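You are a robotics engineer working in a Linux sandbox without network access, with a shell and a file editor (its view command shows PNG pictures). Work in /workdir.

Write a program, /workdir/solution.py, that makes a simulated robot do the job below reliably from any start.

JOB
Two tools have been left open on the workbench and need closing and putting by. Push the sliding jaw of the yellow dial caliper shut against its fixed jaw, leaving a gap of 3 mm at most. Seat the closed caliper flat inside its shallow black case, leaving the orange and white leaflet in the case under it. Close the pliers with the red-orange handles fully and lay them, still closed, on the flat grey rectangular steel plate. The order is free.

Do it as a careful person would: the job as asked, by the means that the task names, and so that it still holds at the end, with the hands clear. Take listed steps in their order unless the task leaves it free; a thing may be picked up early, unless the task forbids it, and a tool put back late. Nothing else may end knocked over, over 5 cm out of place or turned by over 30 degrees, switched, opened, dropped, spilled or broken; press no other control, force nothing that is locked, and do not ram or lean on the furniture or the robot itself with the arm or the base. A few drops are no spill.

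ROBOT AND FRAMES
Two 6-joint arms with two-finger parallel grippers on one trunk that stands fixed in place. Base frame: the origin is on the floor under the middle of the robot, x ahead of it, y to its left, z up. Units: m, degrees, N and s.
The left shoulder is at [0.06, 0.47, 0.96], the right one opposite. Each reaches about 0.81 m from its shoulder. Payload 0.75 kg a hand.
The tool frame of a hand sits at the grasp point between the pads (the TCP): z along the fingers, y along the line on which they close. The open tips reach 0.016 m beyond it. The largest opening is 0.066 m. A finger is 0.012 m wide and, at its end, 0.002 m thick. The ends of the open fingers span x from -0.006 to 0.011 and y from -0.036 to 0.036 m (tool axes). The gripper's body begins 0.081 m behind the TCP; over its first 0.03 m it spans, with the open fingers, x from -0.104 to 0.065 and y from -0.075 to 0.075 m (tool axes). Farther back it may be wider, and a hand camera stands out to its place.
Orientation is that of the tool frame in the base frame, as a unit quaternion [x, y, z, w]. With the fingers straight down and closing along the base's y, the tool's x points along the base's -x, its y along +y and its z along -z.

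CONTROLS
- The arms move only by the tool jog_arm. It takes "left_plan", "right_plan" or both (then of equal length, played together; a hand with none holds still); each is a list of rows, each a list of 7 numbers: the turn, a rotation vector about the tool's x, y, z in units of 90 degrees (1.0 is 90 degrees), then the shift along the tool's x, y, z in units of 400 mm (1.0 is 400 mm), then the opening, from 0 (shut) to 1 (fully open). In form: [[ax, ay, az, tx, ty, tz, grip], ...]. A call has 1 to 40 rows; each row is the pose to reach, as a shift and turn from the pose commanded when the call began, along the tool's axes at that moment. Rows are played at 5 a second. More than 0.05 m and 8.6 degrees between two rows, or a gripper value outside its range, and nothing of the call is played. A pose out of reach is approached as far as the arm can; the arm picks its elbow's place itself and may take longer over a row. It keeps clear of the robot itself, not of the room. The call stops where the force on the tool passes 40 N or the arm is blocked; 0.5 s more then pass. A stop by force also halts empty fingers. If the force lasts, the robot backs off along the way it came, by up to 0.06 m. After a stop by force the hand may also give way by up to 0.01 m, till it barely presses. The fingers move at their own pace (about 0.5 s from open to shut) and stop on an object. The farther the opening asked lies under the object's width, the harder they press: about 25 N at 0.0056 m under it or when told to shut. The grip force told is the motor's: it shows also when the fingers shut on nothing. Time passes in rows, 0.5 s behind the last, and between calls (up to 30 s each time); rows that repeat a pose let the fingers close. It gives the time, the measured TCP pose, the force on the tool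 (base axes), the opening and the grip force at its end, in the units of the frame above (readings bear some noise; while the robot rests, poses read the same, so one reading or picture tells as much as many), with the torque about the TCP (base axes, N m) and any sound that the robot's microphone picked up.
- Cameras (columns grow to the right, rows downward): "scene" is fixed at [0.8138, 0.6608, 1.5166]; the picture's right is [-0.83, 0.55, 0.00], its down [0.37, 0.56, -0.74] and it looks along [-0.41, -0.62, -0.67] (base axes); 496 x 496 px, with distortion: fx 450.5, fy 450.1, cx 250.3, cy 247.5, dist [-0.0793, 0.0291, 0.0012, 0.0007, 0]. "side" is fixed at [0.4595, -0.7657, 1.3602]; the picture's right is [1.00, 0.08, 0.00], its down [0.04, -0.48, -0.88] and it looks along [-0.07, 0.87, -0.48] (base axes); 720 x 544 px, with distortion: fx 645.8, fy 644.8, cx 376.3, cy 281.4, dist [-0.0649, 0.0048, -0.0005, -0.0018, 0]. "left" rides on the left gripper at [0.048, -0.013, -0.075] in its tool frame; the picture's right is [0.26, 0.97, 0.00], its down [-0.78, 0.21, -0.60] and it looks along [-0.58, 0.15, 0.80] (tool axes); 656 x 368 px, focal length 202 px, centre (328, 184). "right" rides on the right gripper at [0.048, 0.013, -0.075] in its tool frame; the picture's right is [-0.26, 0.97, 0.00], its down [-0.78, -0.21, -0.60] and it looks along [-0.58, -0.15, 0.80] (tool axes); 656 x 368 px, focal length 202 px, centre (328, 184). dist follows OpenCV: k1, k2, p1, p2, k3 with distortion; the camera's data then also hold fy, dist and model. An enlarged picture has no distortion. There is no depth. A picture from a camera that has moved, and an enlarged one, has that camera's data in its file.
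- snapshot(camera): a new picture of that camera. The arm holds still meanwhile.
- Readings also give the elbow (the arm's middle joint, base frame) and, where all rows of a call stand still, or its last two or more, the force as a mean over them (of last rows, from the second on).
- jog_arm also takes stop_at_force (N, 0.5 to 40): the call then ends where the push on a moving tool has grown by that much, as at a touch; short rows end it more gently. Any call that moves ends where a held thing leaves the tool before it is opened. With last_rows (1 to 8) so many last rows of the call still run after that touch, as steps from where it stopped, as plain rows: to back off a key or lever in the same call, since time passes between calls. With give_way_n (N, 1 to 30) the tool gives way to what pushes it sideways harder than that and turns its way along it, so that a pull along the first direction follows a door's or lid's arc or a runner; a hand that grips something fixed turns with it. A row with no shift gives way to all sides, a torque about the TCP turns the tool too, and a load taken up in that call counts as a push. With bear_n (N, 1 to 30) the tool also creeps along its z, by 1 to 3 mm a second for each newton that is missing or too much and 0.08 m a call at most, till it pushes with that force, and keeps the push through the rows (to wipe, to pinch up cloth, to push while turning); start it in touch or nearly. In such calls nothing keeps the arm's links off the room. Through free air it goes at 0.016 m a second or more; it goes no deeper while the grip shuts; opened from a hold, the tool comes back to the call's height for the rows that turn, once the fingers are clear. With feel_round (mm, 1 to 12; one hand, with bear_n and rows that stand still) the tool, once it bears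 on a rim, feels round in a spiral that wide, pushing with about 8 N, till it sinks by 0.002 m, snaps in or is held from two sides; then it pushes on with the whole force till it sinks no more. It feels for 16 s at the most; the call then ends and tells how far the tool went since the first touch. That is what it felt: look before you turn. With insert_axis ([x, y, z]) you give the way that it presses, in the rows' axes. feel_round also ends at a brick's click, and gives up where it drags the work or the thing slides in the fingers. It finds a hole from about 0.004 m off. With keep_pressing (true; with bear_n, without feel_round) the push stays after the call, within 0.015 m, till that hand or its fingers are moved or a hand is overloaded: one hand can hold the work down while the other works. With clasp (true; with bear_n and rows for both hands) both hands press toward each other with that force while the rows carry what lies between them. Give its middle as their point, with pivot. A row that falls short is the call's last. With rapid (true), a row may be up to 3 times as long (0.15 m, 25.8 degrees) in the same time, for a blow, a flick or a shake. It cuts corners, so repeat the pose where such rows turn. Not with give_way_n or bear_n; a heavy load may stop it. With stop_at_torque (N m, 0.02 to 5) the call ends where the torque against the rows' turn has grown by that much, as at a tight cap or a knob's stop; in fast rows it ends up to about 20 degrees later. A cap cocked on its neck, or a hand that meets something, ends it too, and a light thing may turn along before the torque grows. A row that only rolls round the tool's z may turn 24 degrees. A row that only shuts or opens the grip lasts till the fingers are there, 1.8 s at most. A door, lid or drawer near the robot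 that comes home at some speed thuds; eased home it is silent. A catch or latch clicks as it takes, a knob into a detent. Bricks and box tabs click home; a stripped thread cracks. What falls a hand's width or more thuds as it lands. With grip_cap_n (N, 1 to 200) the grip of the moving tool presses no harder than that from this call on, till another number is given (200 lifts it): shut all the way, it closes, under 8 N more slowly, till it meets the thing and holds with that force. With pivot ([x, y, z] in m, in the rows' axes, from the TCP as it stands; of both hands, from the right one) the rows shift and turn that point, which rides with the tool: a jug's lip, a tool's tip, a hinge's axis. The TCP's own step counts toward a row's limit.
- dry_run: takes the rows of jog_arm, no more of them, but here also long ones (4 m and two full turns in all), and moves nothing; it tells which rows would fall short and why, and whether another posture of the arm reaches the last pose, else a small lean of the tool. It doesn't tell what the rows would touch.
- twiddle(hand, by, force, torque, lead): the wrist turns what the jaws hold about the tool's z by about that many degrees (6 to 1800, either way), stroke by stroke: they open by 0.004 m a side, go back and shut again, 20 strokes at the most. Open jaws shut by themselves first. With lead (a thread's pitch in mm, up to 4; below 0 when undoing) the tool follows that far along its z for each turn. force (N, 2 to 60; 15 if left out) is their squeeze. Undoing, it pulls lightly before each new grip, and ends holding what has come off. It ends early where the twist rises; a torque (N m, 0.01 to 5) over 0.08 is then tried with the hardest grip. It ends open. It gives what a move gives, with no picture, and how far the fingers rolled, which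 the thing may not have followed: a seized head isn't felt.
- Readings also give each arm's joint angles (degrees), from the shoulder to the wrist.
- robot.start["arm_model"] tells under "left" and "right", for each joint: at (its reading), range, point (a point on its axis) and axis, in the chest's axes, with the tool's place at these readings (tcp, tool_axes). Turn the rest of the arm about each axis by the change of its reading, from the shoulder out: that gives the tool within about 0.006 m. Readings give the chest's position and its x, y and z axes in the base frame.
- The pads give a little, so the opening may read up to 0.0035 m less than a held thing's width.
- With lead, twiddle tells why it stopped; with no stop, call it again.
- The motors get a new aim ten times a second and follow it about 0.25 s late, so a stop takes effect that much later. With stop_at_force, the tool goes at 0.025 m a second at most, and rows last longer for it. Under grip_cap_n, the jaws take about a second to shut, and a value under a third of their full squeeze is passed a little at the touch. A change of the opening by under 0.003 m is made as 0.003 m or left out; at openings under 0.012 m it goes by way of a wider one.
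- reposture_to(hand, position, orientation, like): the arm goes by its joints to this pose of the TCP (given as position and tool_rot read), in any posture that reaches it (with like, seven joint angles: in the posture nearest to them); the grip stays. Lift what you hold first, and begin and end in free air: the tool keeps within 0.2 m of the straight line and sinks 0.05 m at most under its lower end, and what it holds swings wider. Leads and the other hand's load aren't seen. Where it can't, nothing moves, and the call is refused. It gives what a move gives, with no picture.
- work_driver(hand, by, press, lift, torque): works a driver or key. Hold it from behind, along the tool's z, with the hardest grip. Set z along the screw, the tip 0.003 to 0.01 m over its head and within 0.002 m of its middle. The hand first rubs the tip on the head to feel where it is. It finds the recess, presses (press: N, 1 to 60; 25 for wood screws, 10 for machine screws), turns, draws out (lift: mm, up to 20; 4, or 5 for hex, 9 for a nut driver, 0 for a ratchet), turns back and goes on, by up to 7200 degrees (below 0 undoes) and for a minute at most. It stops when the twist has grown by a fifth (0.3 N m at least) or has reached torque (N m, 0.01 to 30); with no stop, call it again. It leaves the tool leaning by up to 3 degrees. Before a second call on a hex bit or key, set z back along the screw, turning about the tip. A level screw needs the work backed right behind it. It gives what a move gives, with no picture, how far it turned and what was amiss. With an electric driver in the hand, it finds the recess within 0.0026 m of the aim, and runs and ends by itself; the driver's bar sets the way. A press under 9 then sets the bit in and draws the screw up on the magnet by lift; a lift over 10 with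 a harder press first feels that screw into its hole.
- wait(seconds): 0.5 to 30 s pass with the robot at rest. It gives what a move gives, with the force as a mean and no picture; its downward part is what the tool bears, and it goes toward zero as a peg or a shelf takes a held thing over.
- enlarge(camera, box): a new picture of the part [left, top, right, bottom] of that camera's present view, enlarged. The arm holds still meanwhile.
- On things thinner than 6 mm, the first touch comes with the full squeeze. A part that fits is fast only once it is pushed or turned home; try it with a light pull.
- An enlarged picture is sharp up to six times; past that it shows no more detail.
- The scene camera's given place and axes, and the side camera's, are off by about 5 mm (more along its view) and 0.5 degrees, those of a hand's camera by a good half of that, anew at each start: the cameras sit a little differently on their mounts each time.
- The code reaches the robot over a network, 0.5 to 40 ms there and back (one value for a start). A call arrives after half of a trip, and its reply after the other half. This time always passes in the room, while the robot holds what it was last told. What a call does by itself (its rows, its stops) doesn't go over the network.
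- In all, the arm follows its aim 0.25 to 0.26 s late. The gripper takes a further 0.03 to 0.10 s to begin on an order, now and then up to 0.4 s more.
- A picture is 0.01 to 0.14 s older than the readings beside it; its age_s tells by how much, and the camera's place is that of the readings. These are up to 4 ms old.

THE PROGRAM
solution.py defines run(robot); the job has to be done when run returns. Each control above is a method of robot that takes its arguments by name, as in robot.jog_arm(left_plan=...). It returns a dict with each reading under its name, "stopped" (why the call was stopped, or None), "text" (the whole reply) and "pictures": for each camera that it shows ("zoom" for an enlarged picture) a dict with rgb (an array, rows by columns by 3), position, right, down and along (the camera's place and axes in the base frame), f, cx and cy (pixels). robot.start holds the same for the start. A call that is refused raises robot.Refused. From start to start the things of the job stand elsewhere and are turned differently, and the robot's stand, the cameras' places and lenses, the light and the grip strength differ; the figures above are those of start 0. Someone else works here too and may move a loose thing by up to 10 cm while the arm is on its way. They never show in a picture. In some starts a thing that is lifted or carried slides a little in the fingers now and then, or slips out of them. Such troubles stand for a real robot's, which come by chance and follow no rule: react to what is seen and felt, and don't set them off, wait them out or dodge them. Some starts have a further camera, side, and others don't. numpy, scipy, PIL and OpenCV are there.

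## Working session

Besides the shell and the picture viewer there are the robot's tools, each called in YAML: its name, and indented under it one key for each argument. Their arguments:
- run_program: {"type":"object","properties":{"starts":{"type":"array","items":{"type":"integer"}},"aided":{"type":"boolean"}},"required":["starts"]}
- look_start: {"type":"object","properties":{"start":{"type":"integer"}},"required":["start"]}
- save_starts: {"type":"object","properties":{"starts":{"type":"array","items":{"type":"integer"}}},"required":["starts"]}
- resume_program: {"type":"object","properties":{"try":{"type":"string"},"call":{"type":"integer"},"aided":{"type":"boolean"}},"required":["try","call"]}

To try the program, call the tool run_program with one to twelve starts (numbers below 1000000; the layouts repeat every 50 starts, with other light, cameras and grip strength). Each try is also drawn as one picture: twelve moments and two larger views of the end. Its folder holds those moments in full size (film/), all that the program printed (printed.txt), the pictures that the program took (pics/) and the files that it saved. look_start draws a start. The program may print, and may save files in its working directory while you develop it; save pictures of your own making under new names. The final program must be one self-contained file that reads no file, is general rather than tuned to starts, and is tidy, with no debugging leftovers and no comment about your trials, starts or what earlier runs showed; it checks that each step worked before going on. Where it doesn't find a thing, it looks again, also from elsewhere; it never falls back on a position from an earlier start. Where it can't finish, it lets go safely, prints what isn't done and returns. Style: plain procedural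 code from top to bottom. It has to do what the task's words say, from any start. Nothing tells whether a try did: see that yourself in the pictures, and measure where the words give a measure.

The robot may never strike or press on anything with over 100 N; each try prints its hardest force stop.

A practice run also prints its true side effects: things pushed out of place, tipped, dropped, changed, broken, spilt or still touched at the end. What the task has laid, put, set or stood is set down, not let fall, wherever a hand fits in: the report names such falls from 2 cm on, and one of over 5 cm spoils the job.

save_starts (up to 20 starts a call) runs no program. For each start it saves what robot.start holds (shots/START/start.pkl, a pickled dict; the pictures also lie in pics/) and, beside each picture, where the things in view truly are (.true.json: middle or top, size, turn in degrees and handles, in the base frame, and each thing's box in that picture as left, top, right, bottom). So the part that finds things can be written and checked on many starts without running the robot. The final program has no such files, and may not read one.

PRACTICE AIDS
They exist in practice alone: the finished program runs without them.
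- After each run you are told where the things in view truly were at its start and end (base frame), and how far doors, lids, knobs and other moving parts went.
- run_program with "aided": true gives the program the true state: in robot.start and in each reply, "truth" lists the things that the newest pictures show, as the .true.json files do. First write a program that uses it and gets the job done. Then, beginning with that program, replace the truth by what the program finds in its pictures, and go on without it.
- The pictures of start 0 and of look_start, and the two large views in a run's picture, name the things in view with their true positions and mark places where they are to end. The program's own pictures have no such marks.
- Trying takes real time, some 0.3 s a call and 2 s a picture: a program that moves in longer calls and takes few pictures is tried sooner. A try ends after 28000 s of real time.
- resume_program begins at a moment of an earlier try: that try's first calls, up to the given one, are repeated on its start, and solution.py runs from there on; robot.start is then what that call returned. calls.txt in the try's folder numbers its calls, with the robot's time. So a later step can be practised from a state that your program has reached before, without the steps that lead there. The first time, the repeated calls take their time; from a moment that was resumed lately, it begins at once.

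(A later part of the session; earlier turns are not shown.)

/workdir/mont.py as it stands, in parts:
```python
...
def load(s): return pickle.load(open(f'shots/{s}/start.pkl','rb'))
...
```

View /workdir/v/a.png

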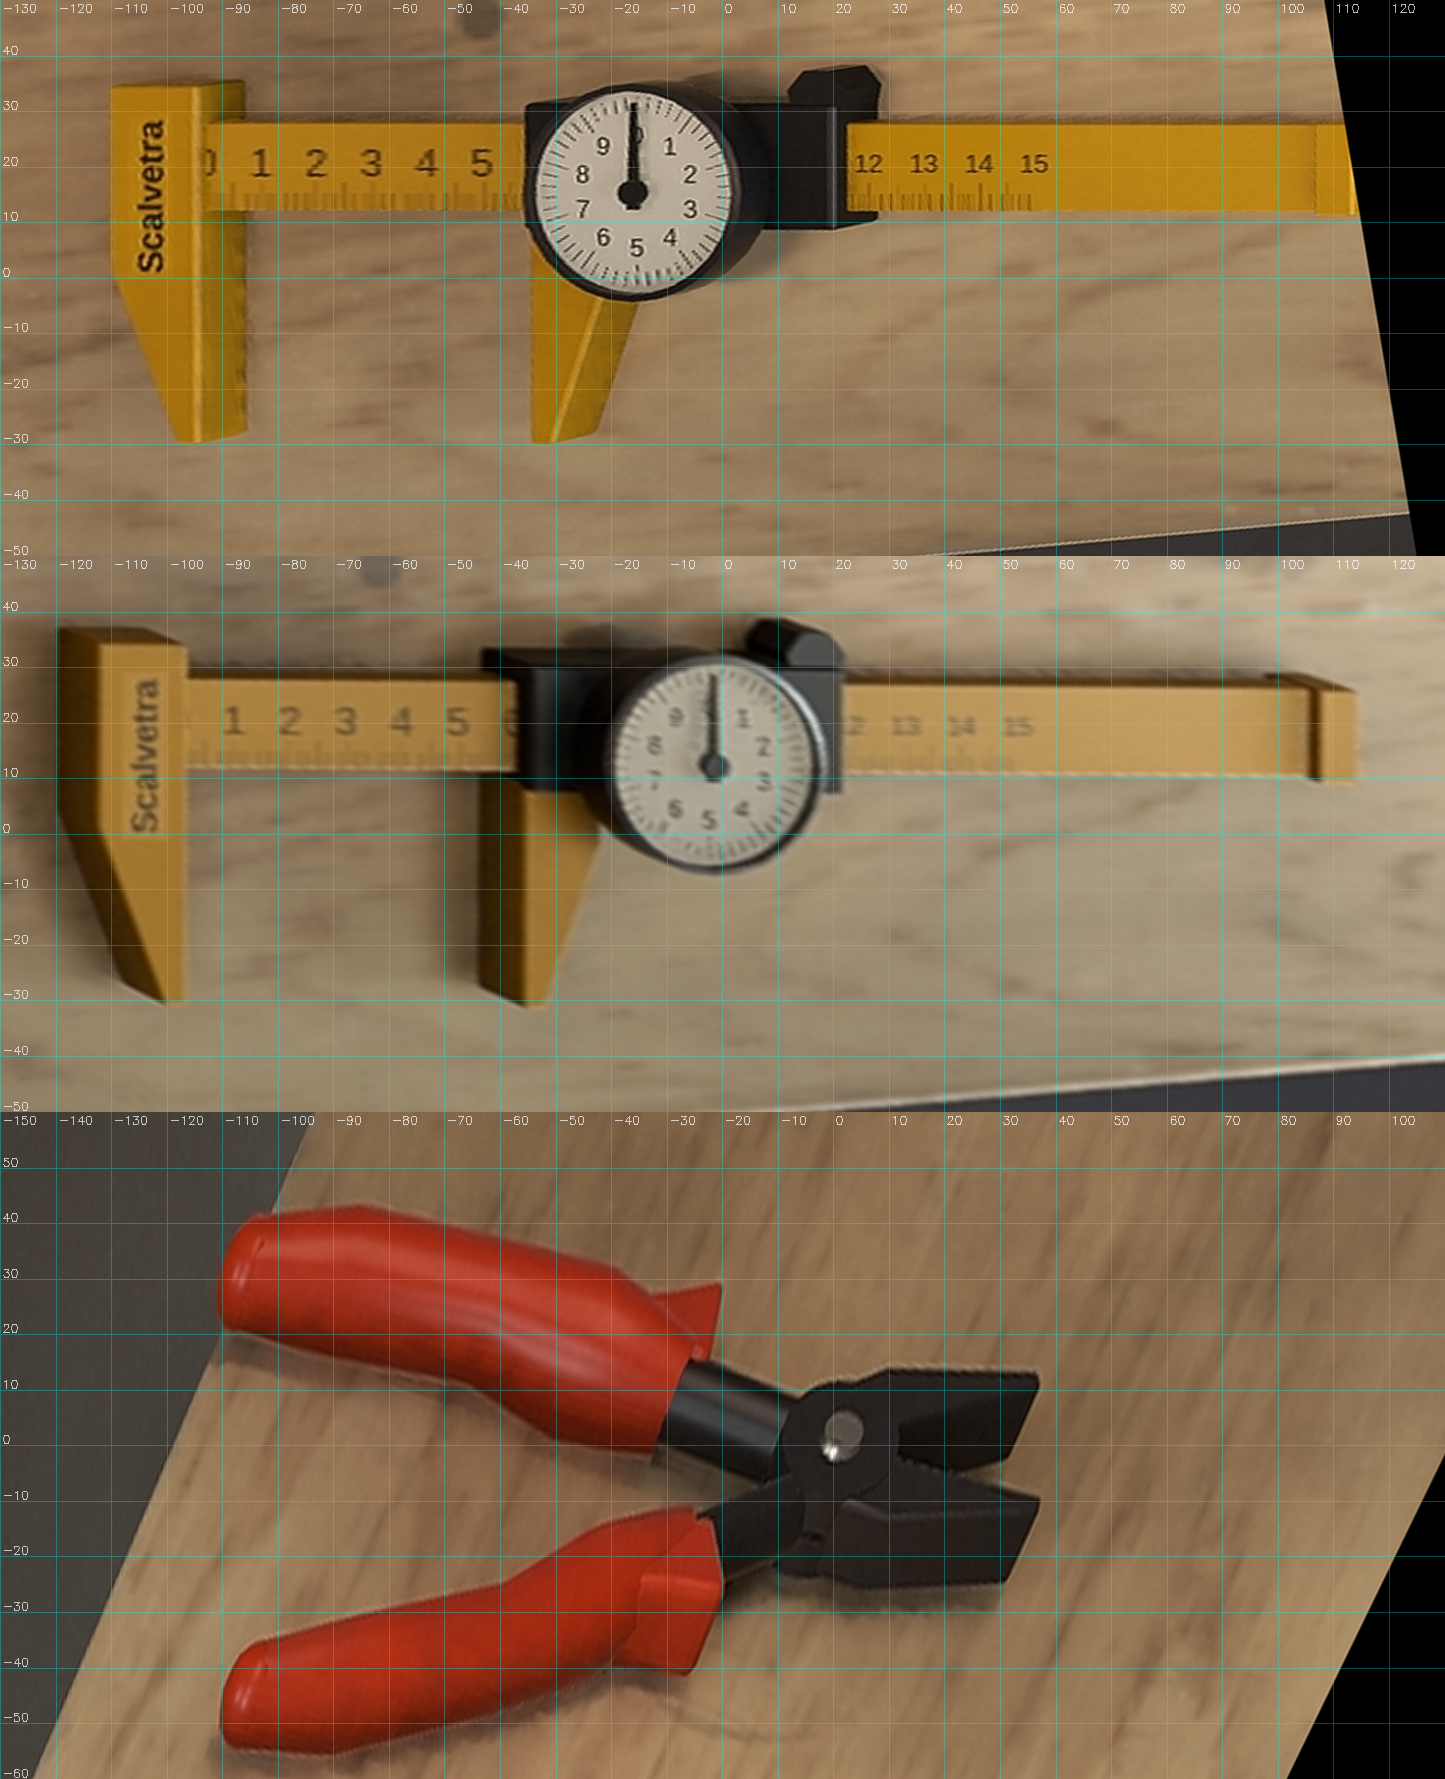

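```bash
cd /workdir; cat > base.py <<'E'
import numpy as np, pickle, cv2
from scipy.spatial.transform import Rotation as Rot

def pose(r,h):
    return np.array(r[h+'_position']), Rot.from_quat(r[h+'_tool_rot']).as_matrix()
def rows_to(p0,R0,p1,R1,g,step=0.03,ang=7):
    d=R0.T@(p1-p0); w=Rot.from_matrix(R0.T@R1).as_rotvec(degrees=True)
    n=int(max(1,np.ceil(np.linalg.norm(d)/step),np.ceil(np.linalg.norm(w)/ang)))
    return [list(w*k/n/90)+list(d*k/n/0.4)+[g] for k in range(1,n+1)]
def down(yaw,lean=0,roll=0):
    return Rot.from_euler('z',yaw,degrees=True).as_matrix()@np.diag([-1.,1,-1])@Rot.from_euler('YX',[-lean,roll],degrees=True).as_matrix()
def proj(c,P):
    d=np.asarray(P)-c['position']; z=d@c['along']
    return np.stack([c['cx']+c['f']*(d@c['right'])/z,c['cy']+c['f']*(d@c['down'])/z],-1)
E
cat base.py > solution.py; cat >> solution.py <<'E'
def run(robot):
    log=[]
    r=robot.start
    log.append(('start',None,r,None))
    def go(h,p,R,g=1,snap=True):
        nonlocal r
        p0,R0=pose(r,h)
        r=robot.jog_arm(**{h+'_plan':rows_to(p0,R0,np.array(p),R,g)})
        p1,R1=pose(r,h)
        print(h,np.round(p,3),'err',np.round((p1-p)*1000,1),np.round(Rot.from_matrix(R1@R.T).as_rotvec(degrees=True),2),r['stopped'],r[h+'_wrist_force'],r[h+'_joint angles'])
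        if snap:
            robot.wait(seconds=0.5)
            r=robot.wait(seconds=0.5)
            log.append(('snap',h,r,robot.snapshot(camera=h)))
    go('right',[0.2,-0.3,1.1],down(30),snap=False)
    go('left',[0.2,0.25,1.1],down(-30),snap=False)
    cam=r0=robot.start['pictures']['scene']
    for x in (0.38,0.62):
        for y in (-0.28,-0.05,0.18,0.38):
            u=proj(cam,[[x+a,y+b,0.86] for a in(-.14,.14) for b in (-.14,.14)])
            b=np.clip(np.r_[u.min(0),u.max(0)],0,495).astype(int).tolist()
            log.append(('zoom',None,r,robot.enlarge(camera='scene',box=b)))
    for p,R in [([0.36,-0.25,0.97],down(0)),([0.36,-0.25,0.92],down(0)),([0.36,-0.1,0.92],down(0)),([0.36,-0.1,0.92],down(90)),([0.36,-0.1,0.92],down(90,25)),([0.38,0.05,0.92],down(90,25)),
                ([0.52,-0.15,0.93],down(90,25)),([0.52,-0.15,0.93],down(90)),([0.52,-0.15,0.93],down(0)),([0.52,-0.15,0.93],down(-70)),([0.38,-0.15,0.93],down(-70)),([0.38,-0.15,0.93],down(-70,-20))]:
        go('right',p,R)
    for d in [(0,0,.002),(0,0,.002),(0,0,-.002),(0,0,-.002),(0,0,-.002),(.002,0,0),(.002,0,0),(-.002,0,0),(-.002,0,0),(-.002,0,0),(0,.002,0),(0,.002,0),(0,-.002,0),(0,-.002,0),(0,-.002,0)]:
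        p,R=pose(r,'right'); go('right',p+d,R,snap=False)
    go('right',[0.2,-0.3,1.1],down(30),snap=False)
    for p,R in [([0.38,0.3,0.97],down(0)),([0.38,0.3,0.92],down(0)),([0.38,0.12,0.92],down(0)),([0.38,0.12,0.92],down(0,35)),([0.38,0.12,0.92],down(-80,35)),([0.38,0.25,0.92],down(-80,35)),
                ([0.38,0.25,0.94],down(0,35)),([0.38,0.25,0.93],down(70,35)),([0.45,0.25,1.02],down(-15,35)),([0.67,0.28,1.0],down(-15,35)),([0.68,0.28,0.94],down(-15,35))]:
        go('left',p,R)
    pickle.dump(log,open('log.pkl','wb'))
E
```

```text
(no output)
```

run_program:
  starts: [2,10]
  aided: true

```text
start 2: the program ran to its end; ended at 115 s after 118 calls; force stops 0; side effects: none; picture: runs/004_start2/film.png
truly, at the start (base frame, m): caliper slide middle [0.375, -0.183, 0.866], slid to 0.06 (shut 0.0, open 0.135); dial caliper middle [0.364, -0.197, 0.863], turned -82.0 degrees; caliper case top [0.494, -0.219, 0.864], turned -90.0 degrees; pliers handle middle [0.405, 0.107, 0.866], turned to 30.0 degrees (shut 0.0, open 32.0); pliers middle [0.436, 0.085, 0.866], turned 58.0 degrees; steel plate middle [0.698, 0.23, 0.863], turned -109.0 degrees; wire brush middle [0.556, 0.17, 0.88], turned -88.0 degrees; caliper case middle [0.494, -0.219, 0.865], turned -90.0 degrees; instruction leaflet middle [0.502, -0.186, 0.864], its own corners [[0.54, -0.25, 0.864], [0.54, -0.123, 0.864], [0.464, -0.123, 0.864], [0.464, -0.25, 0.865]], 100% lying open; hammer middle [0.598, -0.19, 0.876], turned -93.0 degrees; bracket bolt middle [0.657, 0.052, 0.882], turned to 0.0 degrees (shut 0.0, open 200.0); clamp bracket middle [0.665, 0.05, 0.885], turned -107.0 degrees; big nut middle [0.35, 0.38, 0.864], turned -50.0 degrees; big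 nut middle [0.46, 0.385, 0.864], turned -90.0 degrees; big nut middle [0.442, 0.405, 0.864], turned -70.0 degrees; started screw middle [0.7, -0.24, 0.902], turned to 0.0 degrees (shut 0.0, open 1656.0)
truly, at the end (base frame, m): caliper slide middle [0.375, -0.183, 0.866], slid to 0.06 (shut 0.0, open 0.135); dial caliper middle [0.364, -0.197, 0.863], turned -82.0 degrees; caliper case top [0.494, -0.219, 0.864], turned -90.0 degrees; pliers handle middle [0.405, 0.107, 0.866], turned to 30.0 degrees (shut 0.0, open 32.0); pliers middle [0.436, 0.085, 0.866], turned 58.0 degrees; steel plate middle [0.698, 0.23, 0.863], turned -109.0 degrees; burred punch middle [0.715, 0.41, 0.867], turned -104.0 degrees; sprocket middle [0.6, 0.41, 0.868], turned -90.0 degrees; ultrasonic bath timer knob middle [0.781, 0.136, 0.892], turned to 0.0 degrees (shut 0.0, open 270.0); wire brush middle [0.556, 0.17, 0.88], turned -88.0 degrees; ultrasonic bath middle [0.877, 0.17, 0.95], turned -90.0 degrees; bracket bolt middle [0.657, 0.052, 0.882], turned to 0.0 degrees (shut 0.0, open 200.0); ultrasonic bath power button middle [0.787, 0.075, 0.886], slid to -0.0 (shut 0.0, open 0.002); clamp bracket middle [0.665, 0.05, 0.885], turned -107.0 degrees; long bolt middle [0.532, 0.448, 0.865], turned -76.0 degrees; long bolt middle [0.498, 0.418, 0.865], turned -98.0 degrees
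truly, parts that move: caliper slide slides from 0 (shut) to 135 (open) mm: 60 at the start, 60 to 60 on the way, 60 at the end; pliers handle turns from 0 (shut) to 32 (open) degrees: 30 at the start, 30 to 30 on the way, 30 at the end; bracket bolt turns from 0 (shut) to 200 (open) degrees: 0 at the start, 0 to 0 on the way, 0 at the end; started screw turns from 0 (shut) to 1656 (open) degrees: 0 at the start, 0 to 0 on the way, 0 at the end; vice jaw slides from 0 (shut) to 80 (open) mm: 0 at the start, 0 to 0 on the way, 0 at the end; vice screw bar turns from 0 (shut) to 200 (open) degrees: 0 at the start, 0 to 0 on the way, 0 at the end; dial needle turns from 0 (shut) to 360 (open) degrees: 2160 at the start, 2160 to 2160 on the way, 2160 at the end; started nail slides from 0 (shut) to 24 (open) mm: 0 at the start, 0 to 0 on the way, 0 at the end
, 93.8, 21.7, 63.7, 97.4]
right [ 0.38  -0.151  0.934] err [1.8 0.2 0. ] [0.08 0.08 0.1 ] None [10.6, 7.6, 0.2] [36.4, 17.3, 0.0, 93.8, 21.7, 63.7, 97.4]
right [ 0.38  -0.15   0.934] err [ 0.9 -0.8 -1.6] [-0.03  0.16  0.03] None [13.4, 9.2, 0.7] [36.5, 17.3, 0.0, 94.2, 21.7, 63.6, 97.4]
right [ 0.38  -0.149  0.932] err [-2.  -0.7 -0.6] [-0.09  0.06  0.02] None [5.7, 2.5, -2.0] [36.7, 17.3, 0.0, 94.3, 21.7, 63.5, 97.6]
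right [ 0.378 -0.148  0.931] err [-1.7  0.   0.2] [-0.03  0.16  0.03] None [1.6, -0.9, -3.9] [37.1, 17.3, 0.0, 94.3, 21.7, 63.5, 97.9]
right [ 0.377 -0.15   0.932] err [0.2 2.2 0.2] [ 0.03 -0.16 -0.03] None [7.9, 7.0, -0.8] [37.1, 17.2, 0.0, 94.3, 21.7, 63.4, 97.9]
right [ 0.377 -0.15   0.932] err [ 0.2  0.9 -0.7] [-0.1   0.05  0.08] None [13.6, 9.8, 0.3] [37.0, 17.2, 0.0, 94.4, 21.7, 63.4, 97.6]
right [ 0.377 -0.151  0.931] err [ 0.3 -0.6 -1.4] [-0.08  0.08 -0.05] None [14.7, 10.4, -0.3] [36.7, 17.2, 0.0, 94.7, 21.7, 63.4, 97.4]
right [ 0.2 -0.3  1.1] err [-0.2  0.   3.5] [ 0.93 -0.82 -0.68] None [7.5, 7.4, 6.8] [50.6, -26.4, 0.0, 107.2, 0.0, 98.0, 21.2]
left [0.38 0.3  0.97] err [-5.3 -1.1  3.9] [-0.11  0.   -0.69] None [-11.8, 5.8, -1.6] [28.5, 2.0, 0.0, 104.2, 0.1, 73.8, 27.7]
left [0.38 0.3  0.92] err [ 4.1 -2.3  4.2] [-0.34 -0.46  0.23] None [1.6, -1.1, 6.2] [27.9, 6.6, 0.0, 108.5, 0.1, 64.4, 28.0]
left [0.38 0.12 0.92] err [ 1.2  6.3 -3.7] [0.46 0.46 0.23] None [-11.1, 13.0, -1.9] [47.0, 26.2, 0.0, 80.7, 0.0, 73.8, 47.1]
left [0.38 0.12 0.92] err [ -0.2  -0.7 -14.5] [1.53 1.17 0.48] None [8.5, -15.5, -2.8] [59.6, 19.1, 0.0, 101.5, -40.1, 49.8, 83.5]
left [0.38 0.12 0.92] err [-3.6 -0.8 12.6] [-1.66 -0.95 -0.13] None [-11.7, 6.6, -0.5] [38.4, 11.1, 0.0, 109.1, 40.1, 37.4, -69.6]
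left [0.38 0.25 0.92] err [ 0.8 -2.5 -7.8] [ 0.15  0.98 -0.18] None [11.7, -6.9, -3.5] [19.8, 4.3, 0.0, 122.2, 45.1, 45.1, -90.4]
left [0.38 0.25 0.94] err [0.1 1.6 6.8] [-0.65 -0.89  0.16] None [-7.1, 9.1, -0.3] [46.9, -3.8, 0.0, 124.8, -41.1, 40.0, 75.0]
left [0.38 0.25 0.93] err [ 0.7 -1.1  1.8] [ 0.43 -0.03 -1.01] None [-9.8, 10.8, -0.2] [49.6, 20.3, 0.0, 94.5, -30.5, 84.9, 126.8]
left [0.45 0.25 1.02] err [ -0.1   1.3 -15.7] [0.89 1.63 0.64] None [3.5, -3.6, -4.8] [34.2, -0.5, 0.0, 107.8, -16.5, 42.5, 28.8]
left [0.67 0.28 1.  ] err [-1.4 -1.2 16.5] [-0.87 -0.59 -0.07] None [-19.4, 5.9, -3.7] [17.7, 35.1, 0.0, 53.6, -1.1, 55.6, 3.2]
left [0.68 0.28 0.94] err [ 0.7 -1.7  3.5] [-0.35 -0.54  0.21] None [2.5, -0.9, 6.1] [17.6, 39.7, 0.0, 59.3, -2.0, 45.6, 3.7]

start 10: the program ran to its end; ended at 112 s after 118 calls; force stops 0; side effects: none; picture: runs/004_start10/film.png
truly, at the start (base frame, m): caliper slide middle [0.439, -0.147, 0.866], slid to 0.06 (shut 0.0, open 0.135); dial caliper middle [0.425, -0.158, 0.863], turned -94.0 degrees; caliper case top [0.544, -0.169, 0.864], turned -90.0 degrees; pliers handle middle [0.399, 0.235, 0.866], turned to 30.0 degrees (shut 0.0, open 32.0); pliers middle [0.422, 0.205, 0.866], turned 41.0 degrees; steel plate middle [0.727, 0.265, 0.863], turned -180.0 degrees; dial needle middle [0.444, -0.149, 0.873], turned to 2160.0 degrees (shut 0.0, open 360.0); big nut middle [0.4, 0.43, 0.864], turned -50.0 degrees; instruction leaflet middle [0.552, -0.136, 0.864], its own corners [[0.59, -0.199, 0.864], [0.59, -0.073, 0.864], [0.514, -0.073, 0.864], [0.514, -0.199, 0.865]], 100% lying open; caliper case middle [0.544, -0.169, 0.865], turned -90.0 degrees; wire brush middle [0.606, 0.22,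 0.88], turned -88.0 degrees; long bolt middle [0.441, 0.481, 0.865], turned 20.0 degrees; big nut middle [0.51, 0.435, 0.864], turned -90.0 degrees; big nut middle [0.492, 0.455, 0.864], turned -70.0 degrees; long bolt middle [0.548, 0.468, 0.865], turned -98.0 degrees; hammer middle [0.648, -0.14, 0.876], turned -93.0 degrees
truly, at the end (base frame, m): caliper slide middle [0.439, -0.147, 0.866], slid to 0.06 (shut 0.0, open 0.135); dial caliper middle [0.425, -0.158, 0.863], turned -94.0 degrees; caliper case top [0.544, -0.169, 0.864], turned -90.0 degrees; pliers handle middle [0.399, 0.235, 0.866], turned to 30.0 degrees (shut 0.0, open 32.0); pliers middle [0.422, 0.205, 0.866], turned 41.0 degrees; steel plate middle [0.727, 0.265, 0.863], turned -180.0 degrees; wire brush middle [0.606, 0.22, 0.88], turned -88.0 degrees; ultrasonic bath timer knob middle [0.831, 0.186, 0.892], turned to 0.0 degrees (shut 0.0, open 270.0); bracket bolt middle [0.707, 0.102, 0.882], turned to 0.0 degrees (shut 0.0, open 200.0); clamp bracket middle [0.715, 0.1, 0.885], turned -107.0 degrees; sprocket middle [0.65, 0.46, 0.868], turned -90.0 degrees; burred punch middle [0.765, 0.46, 0.867], turned -104.0 degrees; ultrasonic bath power button middle [0.837, 0.125, 0.886], slid to -0.0 (shut 0.0, open 0.002); left workbench drawer middle [0.579, 0.319, 0.735], slid to 0.0 (shut 0.0, open 0.544); big nut middle [0.51, 0.435, 0.864], turned -90.0 degrees; long bolt middle [0.548, 0.468, 0.865], turned -98.0 degrees
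truly, parts that move: caliper slide slides from 0 (shut) to 135 (open) mm: 60 at the start, 60 to 60 on the way, 60 at the end; pliers handle turns from 0 (shut) to 32 (open) degrees: 30 at the start, 30 to 30 on the way, 30 at the end; dial needle turns from 0 (shut) to 360 (open) degrees: 2160 at the start, 2160 to 2160 on the way, 2160 at the end; vice screw bar turns from 0 (shut) to 200 (open) degrees: 0 at the start, 0 to 0 on the way, 0 at the end; right workbench drawer slides from 0 (shut) to 544 (open) mm: 0 at the start, 0 to 0 on the way, 0 at the end; started screw turns from 0 (shut) to 1656 (open) degrees: 0 at the start, 0 to 0 on the way, 0 at the end; started nail slides from 0 (shut) to 24 (open) mm: 0 at the start, 0 to 0 on the way, 0 at the end; bracket bolt turns from 0 (shut) to 200 (open) degrees: 0 at the start, 0 to 0 on the way, 0 at the end
.4, 17.4, 0.0, 93.8, 21.7, 63.6, 97.4]
right [ 0.38  -0.15   0.933] err [1.7 0.3 0. ] [-0.09  0.06  0.02] None [9.9, 5.8, 0.8] [36.5, 17.4, 0.0, 93.8, 21.7, 63.6, 97.4]
right [ 0.379 -0.15   0.933] err [-0.3 -0.5 -2.8] [-0.12  0.22  0.04] None [13.0, 8.0, 0.0] [36.6, 17.4, 0.0, 94.4, 21.7, 63.4, 97.4]
right [ 0.379 -0.148  0.93 ] err [-1.3 -0.8  0.1] [-0.09  0.06  0.02] None [8.2, 4.9, -1.0] [36.9, 17.4, 0.0, 94.4, 21.7, 63.4, 97.6]
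right [ 0.378 -0.147  0.93 ] err [-1.4 -0.7  0.2] [0. 0. 0.] None [-1.5, -0.9, -3.3] [37.1, 17.4, 0.0, 94.4, 21.7, 63.4, 97.9]
right [ 0.376 -0.15   0.93 ] err [0.1 2.1 0.2] [0. 0. 0.] None [2.9, 3.0, -2.7] [37.1, 17.3, 0.0, 94.4, 21.7, 63.4, 97.9]
right [ 0.376 -0.15   0.93 ] err [1.1 1.1 0. ] [ 0.09 -0.06 -0.02] None [11.9, 9.4, -0.8] [36.9, 17.3, 0.0, 94.4, 21.7, 63.4, 97.7]
right [ 0.378 -0.151  0.93 ] err [-0.2  0.  -1.3] [-0.12  0.22  0.04] None [12.3, 9.7, 0.1] [36.7, 17.3, 0.0, 94.7, 21.8, 63.4, 97.4]
right [ 0.2 -0.3  1.1] err [-0.4 -1.   2.2] [ 1.21 -0.98 -0.93] None [6.3, 7.0, 3.8] [50.4, -26.9, 0.0, 107.8, 0.0, 97.5, 21.3]
left [0.38 0.3  0.97] err [-5.   0.4  1.4] [-0.34  0.34 -0.46] None [-12.5, 6.0, -2.4] [28.0, 2.1, 0.0, 104.6, 0.6, 73.3, 27.3]
left [0.38 0.3  0.92] err [ 3.6 -2.3  6. ] [-0.46 -0.23  0.11] None [1.7, -0.9, 6.8] [27.8, 6.3, 0.0, 108.4, 0.4, 64.7, 27.8]
left [0.38 0.12 0.92] err [-0.5  3.1 -5.8] [0.34 0.   0.23] None [-11.9, 14.5, -3.1] [47.4, 26.2, 0.0, 81.1, -0.1, 73.0, 47.6]
left [0.38 0.12 0.92] err [  0.8  -0.6 -14. ] [1.78 1.28 0.44] None [9.1, -15.9, -2.5] [59.5, 19.2, 0.0, 101.2, -39.9, 50.1, 83.0]
left [0.38 0.12 0.92] err [-3.9  0.5 14.3] [-1.44 -1.36 -0.42] None [-13.0, 8.3, -0.1] [38.4, 10.6, 0.0, 109.3, 39.6, 37.5, -69.6]
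left [0.38 0.25 0.92] err [ 2.5 -3.4 -9.4] [ 0.28  1.35 -0.12] None [14.1, -6.1, -4.9] [19.9, 5.0, 0.0, 121.5, 44.7, 45.3, -89.8]
left [0.38 0.25 0.94] err [-2.5  3.3  8.3] [-0.43 -1.36  0.59] None [-8.2, 10.8, -1.7] [47.4, -4.3, 0.0, 125.3, -41.9, 40.6, 76.1]
left [0.38 0.25 0.93] err [-0.1 -1.4  0.8] [-0.11 -0.14 -0.91] None [-10.5, 12.5, -1.5] [49.7, 20.1, 0.0, 95.0, -30.4, 84.4, 127.1]
left [0.45 0.25 1.02] err [  0.1   0.7 -16.8] [1.35 1.79 0.41] None [4.0, -3.2, -5.8] [34.4, -0.3, 0.0, 107.6, -16.7, 42.8, 28.8]
left [0.67 0.28 1.  ] err [-2.3 -0.3 17.5] [-1.14 -0.92 -0.13] None [-25.0, 6.4, -6.0] [17.6, 34.5, 0.0, 54.5, -0.8, 54.9, 2.9]
left [0.68 0.28 0.94] err [ 2.8 -1.3  6.6] [-0.44 -0.64  0.07] None [4.4, -1.8, 5.6] [17.5, 39.9, 0.0, 58.4, -1.7, 46.0, 3.3]
```

```bash
cd /workdir; cat > truepose.py <<'E'
import numpy as np,cv2,pickle,sys
from scipy.spatial.transform import Rotation as Rot
from scipy.optimize import least_squares
from base import pose
RES=0.0007; X0,X1,Y0,Y1=0.22,0.85,-0.48,0.56; Z=0.86
gx,gy=np.meshgrid(np.arange(X0,X1,RES),np.arange(Y0,Y1,RES),indexing='ij')
G=np.stack([gx,gy,gx*0+Z],-1).astype(np.float32)
def camR(c): 
    M=np.stack([c['right'],c['down'],c['along']],1); u,s,v=np.linalg.svd(M); return u@v
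def warp(c,p,R):
    d=(G-p.astype(np.float32))@R.astype(np.float32); z=np.maximum(d[...,2],1e-3)
    u=(c['cx']+c['f']*d[...,0]/z-0.5).astype(np.float32); v=(c['cy']+c['f']*d[...,1]/z-0.5).astype(np.float32)
    im=cv2.remap(c['rgb'],u,v,cv2.INTER_LINEAR)
    h,w=c['rgb'].shape[:2]
    return im,(u>1)&(v>1)&(u<w-2)&(v<h-2),z/c['f']
def hp(im):
    g=np.log(im.astype(np.float32).mean(-1)+5)
    return np.clip(cv2.GaussianBlur(g,(0,0),1.0)-cv2.GaussianBlur(g,(0,0),5),-.05,.05)
def woodish(im):
    f=cv2.GaussianBlur(im.astype(np.float32),(0,0),1.5)+3
    return (f[...,0]>70)&(f[...,2]/f[...,0]>0.38)&(f[...,2]/f[...,0]<0.85)&(f[...,1]/f[...,0]>0.62)
def ortho(L):
    acc=np.zeros(G.shape,np.float32); n=np.zeros(G.shape[:2],np.float32)
    for k,h,r,s in L:
        if k=='zoom':
            c=s['pictures']['zoom']; im,m,_=warp(c,c['position'],camR(c)); w=cv2.distanceTransform(m.astype(np.uint8),cv2.DIST_L2,3)**2
            acc+=im*w[...,None]; n+=w
    return (acc/(n[...,None]+1e-6)).astype(np.uint8),n>0
def locate(c,O,Om):
    p=c['position'].copy(); R=camR(c); Oh=hp(O); Ow=(woodish(O)&Om).astype(np.float32)
    for it,S in enumerate((45,8,3)):
        im,m,gs=warp(c,p,R); m=m&woodish(im)&(gs<0.0014); Ih=hp(im); H=18
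        ok=cv2.erode(m.astype(np.uint8),np.ones((2*H+5,2*H+5),np.uint8))
        A=[];B=[]
        for i in range(H+S,G.shape[0]-H-S,14):
            for j in range(H+S,G.shape[1]-H-S,14):
                if not ok[i,j]: continue
                t=cv2.matchTemplate(Oh[i-H-S:i+H+S+1,j-H-S:j+H+S+1],Ih[i-H:i+H+1,j-H:j+H+1],cv2.TM_CCOEFF_NORMED)
                a,b=np.unravel_index(t.argmax(),t.shape)
                if t[a,b]<0.4 or min(a,b)==0 or max(a,b)==2*S: continue
                da=0.5*(t[a-1,b]-t[a+1,b])/(t[a-1,b]-2*t[a,b]+t[a+1,b]); db=0.5*(t[a,b-1]-t[a,b+1])/(t[a,b-1]-2*t[a,b]+t[a,b+1])
                A.append(G[i,j]); B.append(G[i,j]+np.array([a+da-S,b+db-S,0])*RES)
        if len(A)<8: return None
        A=np.array(A,float);B=np.array(B,float); d=(A-p)@R; uv=d[:,:2]/d[:,2:]*c['f']
        K=np.diag([c['f'],c['f'],1.]); rv=Rot.from_matrix(R.T).as_rotvec().reshape(3,1); tv=(-R.T@p).reshape(3,1)
        okk,rv,tv,inl=cv2.solvePnPRansac(B,uv,K,None,rv,tv,True,500,[3,1.2,0.8][it])
        if not okk: return None
        R=Rot.from_rotvec(rv.ravel()).as_matrix().T; p=-R@tv.ravel()
    return p,R,len(inl),len(A)
if __name__=='__main__':
  for run in sys.argv[1:]:
    L=pickle.load(open(run+'/log.pkl','rb')); O,Om=ortho(L); cv2.imwrite('v/ortho.png',O[:,:,::-1]); out=[]
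    for k,h,r,s in L:
        if k!='snap': continue
        c=s['pictures'][h]; res=locate(c,O,Om); tp,tR=pose(r,h)
        if res is None: print(h,'fail'); continue
        p,R,n,N=res; D=R@camR(c).T; tcp=p+D@(tp-c['position']); e=Rot.from_matrix(D).as_rotvec(degrees=True)
        print(h,np.round(tp,2),'dTCP',np.round((tcp-tp)*1000,1),'rot base',np.round(e,1),'tool',np.round(tR.T@e,1),n,N)
        out.append((h,r,tcp,D@tR))
    pickle.dump(out,open(run+'/true.pkl','wb'))
E
time python3 truepose.py runs/004_start2 runs/004_start10
```

```text
right [ 0.36 -0.25  0.97] dTCP [15.9  5.7 -5.1] rot base [2.1 1.9 1.9] tool [-2.1  1.8 -1.8] 8 276
right [ 0.36 -0.25  0.92] dTCP [17.6  4.5 -4.1] rot base [2.6 3.5 1.6] tool [-2.6  3.5 -1.5] 5 188
right [ 0.36 -0.1   0.91] dTCP [15.5  3.5 -4.5] rot base [1.5 1.9 1.8] tool [-1.4  1.9 -1.8] 13 201
right [ 0.36 -0.1   0.92] dTCP [15.9  5.3 -7.5] rot base [3.1 1.7 2.2] tool [-1.6 -3.1 -2.3] 12 194
right [ 0.36 -0.1   0.91] dTCP [17.7  9.2 -3.2] rot base [1.7 0.  1. ] tool [-0.5 -1.6 -1. ] 14 198
right [0.38 0.05 0.94] dTCP [18.3  7.4 -3.6] rot base [1.4 0.5 1.9] tool [-1.3 -1.5 -1.5] 18 224
right [ 0.52 -0.15  0.92] dTCP [16.3  9.  -0.3] rot base [ 1.6 -0.2  1.7] tool [-0.6 -1.5 -1.6] 19 190
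right [ 0.52 -0.15  0.94] dTCP [17.5  7.2 -7.4] rot base [2.4 2.5 3.3] tool [-2.6 -2.4 -3.3] 12 140
right [ 0.52 -0.15  0.93] dTCP [28.   3.4 -5.7] rot base [ 2.3 13.5  2.2] tool [-2.4 13.5 -2.2] 13 36
right [ 0.52 -0.15  0.93] dTCP [ 8.3  3.8 -3.8] rot base [4.1 0.5 3.9] tool [-1.  4. -4.] 7 38
right [ 0.38 -0.15  0.92] dTCP [  7.7   2.8 -10.5] rot base [0.  0.6 2.9] tool [ 0.5  0.1 -2.9] 8 133
right [ 0.38 -0.15  0.93] dTCP [11.7  8.1 -9.6] rot base [-0.1 -0.5  1.9] tool [ 0.2 -0.3 -2. ] 20 34
left [0.38 0.3  0.97] dTCP [17.9  5.8 -3.1] rot base [0.9 0.9 3.9] tool [-0.9  0.9 -3.9] 23 304
left [0.38 0.3  0.92] dTCP [15.2  5.7 -5.5] rot base [ 0.9 -0.5  3.4] tool [-0.9 -0.5 -3.4] 13 396
left [0.38 0.12 0.92] dTCP [15.1  6.2 -1.7] rot base [-0.4  0.7  3.3] tool [ 0.4  0.7 -3.3] 6 262
left fail
left fail
left [0.38 0.25 0.91] dTCP [12.2 -1.9 -6.4] rot base [1.3 2.9 2.8] tool [ 0.5  1.7 -3.8] 10 42
left [0.38 0.25 0.95] dTCP [21.7  3.8  1.9] rot base [-2.9  1.7  2.4] tool [ 0.9  1.7 -3.6] 11 164
left [0.38 0.25 0.93] dTCP [ 17.   2. -10.] rot base [ 4.9 -4.8  2.4] tool [ 0.8 -6.3 -3.6] 7 262
left [0.45 0.25 1.01] dTCP [15.1 -4.1 -2.6] rot base [ 0.6 -0.5  4.6] tool [-3.1 -0.2 -3.4] 12 187
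left fail
left [0.68 0.28 0.94] dTCP [ -4.    6.  -15.4] rot base [-2.3 -9.6  0.8] tool [-0.7 -9.9 -0.5] 10 24
right [ 0.36 -0.26  0.97] dTCP [169.  -56.5  21. ] rot base [22.1 64.8 -1.1] tool [-22.4  64.7   1. ] 15 24
right [ 0.36 -0.25  0.92] dTCP [17.6 -8.2  2. ] rot base [ 2.6  3.2 -0.5] tool [-2.6  3.3  0.6] 9 179
right [ 0.36 -0.1   0.92] dTCP [ 13.5 -14.7  -6.5] rot base [ 7.5 -3.7  1.8] tool [-7.5 -3.7 -1.8] 6 36
right [ 0.36 -0.1   0.92] dTCP [10.2  0.5 -0.5] rot base [ 2.1  0.5 -0.2] tool [-0.5 -2.1  0.2] 10 250
right [ 0.36 -0.1   0.91] dTCP [13.6 -0.7  4.2] rot base [ 2.  -0.1 -0.5] tool [ 0.3 -2.   0.3] 15 151
right [0.38 0.05 0.94] dTCP [13.1 -5.2  4.4] rot base [3.5 0.2 0.4] tool [-0.4 -3.5 -0.1] 7 294
right [ 0.52 -0.15  0.92] dTCP [12.3 -1.5  6.4] rot base [ 1.6 -0.3 -0.1] tool [ 0.3 -1.6 -0.1] 19 121
right [ 0.52 -0.15  0.94] dTCP [13.2  1.9  3.5] rot base [0.6 1.2 1.1] tool [-1.2 -0.6 -1.1] 11 208
right fail
right [ 0.52 -0.15  0.93] dTCP [  4.8 -13.3   0.8] rot base [ 2.1 -0.2  1.1] tool [-0.9  1.9 -1.1] 9 170
right [ 0.38 -0.15  0.92] dTCP [  6.9 -13.7   0.8] rot base [2.4 0.2 0.2] tool [-0.6  2.3 -0.2] 10 140
right [ 0.38 -0.15  0.93] dTCP [  8.6 -14.9  -0.2] rot base [ 3.3 -0.9 -0.8] tool [-2.2  2.8  0. ] 17 244
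left [0.38 0.3  0.97] dTCP [12.4 -9.4  0.5] rot base [1.7 0.7 1.8] tool [-1.7  0.7 -1.8] 23 378
left [0.38 0.3  0.92] dTCP [12.2 -9.4  1.4] rot base [1.3 0.8 2.1] tool [-1.3  0.7 -2.1] 20 411
left [0.38 0.12 0.91] dTCP [11.8 -5.9  1.7] rot base [ 2.3 -0.1  1.8] tool [-2.3 -0.1 -1.8] 13 311
left [0.38 0.12 0.91] dTCP [14.8 -4.3  2. ] rot base [ 0.8 -0.4  2.6] tool [-2.1 -0.4 -1.7] 18 382
left [0.38 0.12 0.93] dTCP [ 9.  -8.4  0.4] rot base [0.4 1.9 1. ] tool [ 0.8  0.7 -1.9] 10 385
left [0.38 0.25 0.91] dTCP [ 12.9 -10.    2.7] rot base [-0.1  2.6 -0.1] tool [ 2.1  0.4 -1.4] 18 139
left [0.38 0.25 0.95] dTCP [16.4 -5.7  2.1] rot base [0.4 0.6 2.4] tool [-1.8  0.6 -1.7] 10 449
left [0.38 0.25 0.93] dTCP [ 11.2 -14.9  -0.9] rot base [ 4.2 -1.4  2.2] tool [-1.4 -4.4 -1.6] 7 269
left [0.45 0.25 1.  ] dTCP [16.4 -7.   1.9] rot base [0.6 3.1 2. ] tool [-0.9  3.2 -1.7] 10 460
left fail
left [0.68 0.28 0.94] dTCP [ -4.8   5.6 -49. ] rot base [  0.1 -21.2  -4.7] tool [ -1.7 -20.5   7.1] 5 15
real	0m25.106s
user	0m25.443s
sys	0m0.204s
```

```bash
cd /workdir; python3 -c "
from truepose import *
L=pickle.load(open('runs/004_start10/log.pkl','rb')); O,Om=ortho(L)
S=[x for x in L if x[0]=='snap']
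c=S[12][3]['pictures']['left']
im,m,gs=warp(c,c['position'],camR(c))
a=np.vstack([O[:650],im[:650]])[:,600:,::-1]
b=np.vstack([hp(O)[:650],hp(im)[:650]])[:,600:]*2500+128
cv2.imwrite('v/a.png',np.hstack([a,np.repeat(b[...,None],3,2).astype(np.uint8)]))
"
```

```text
(no output)
```

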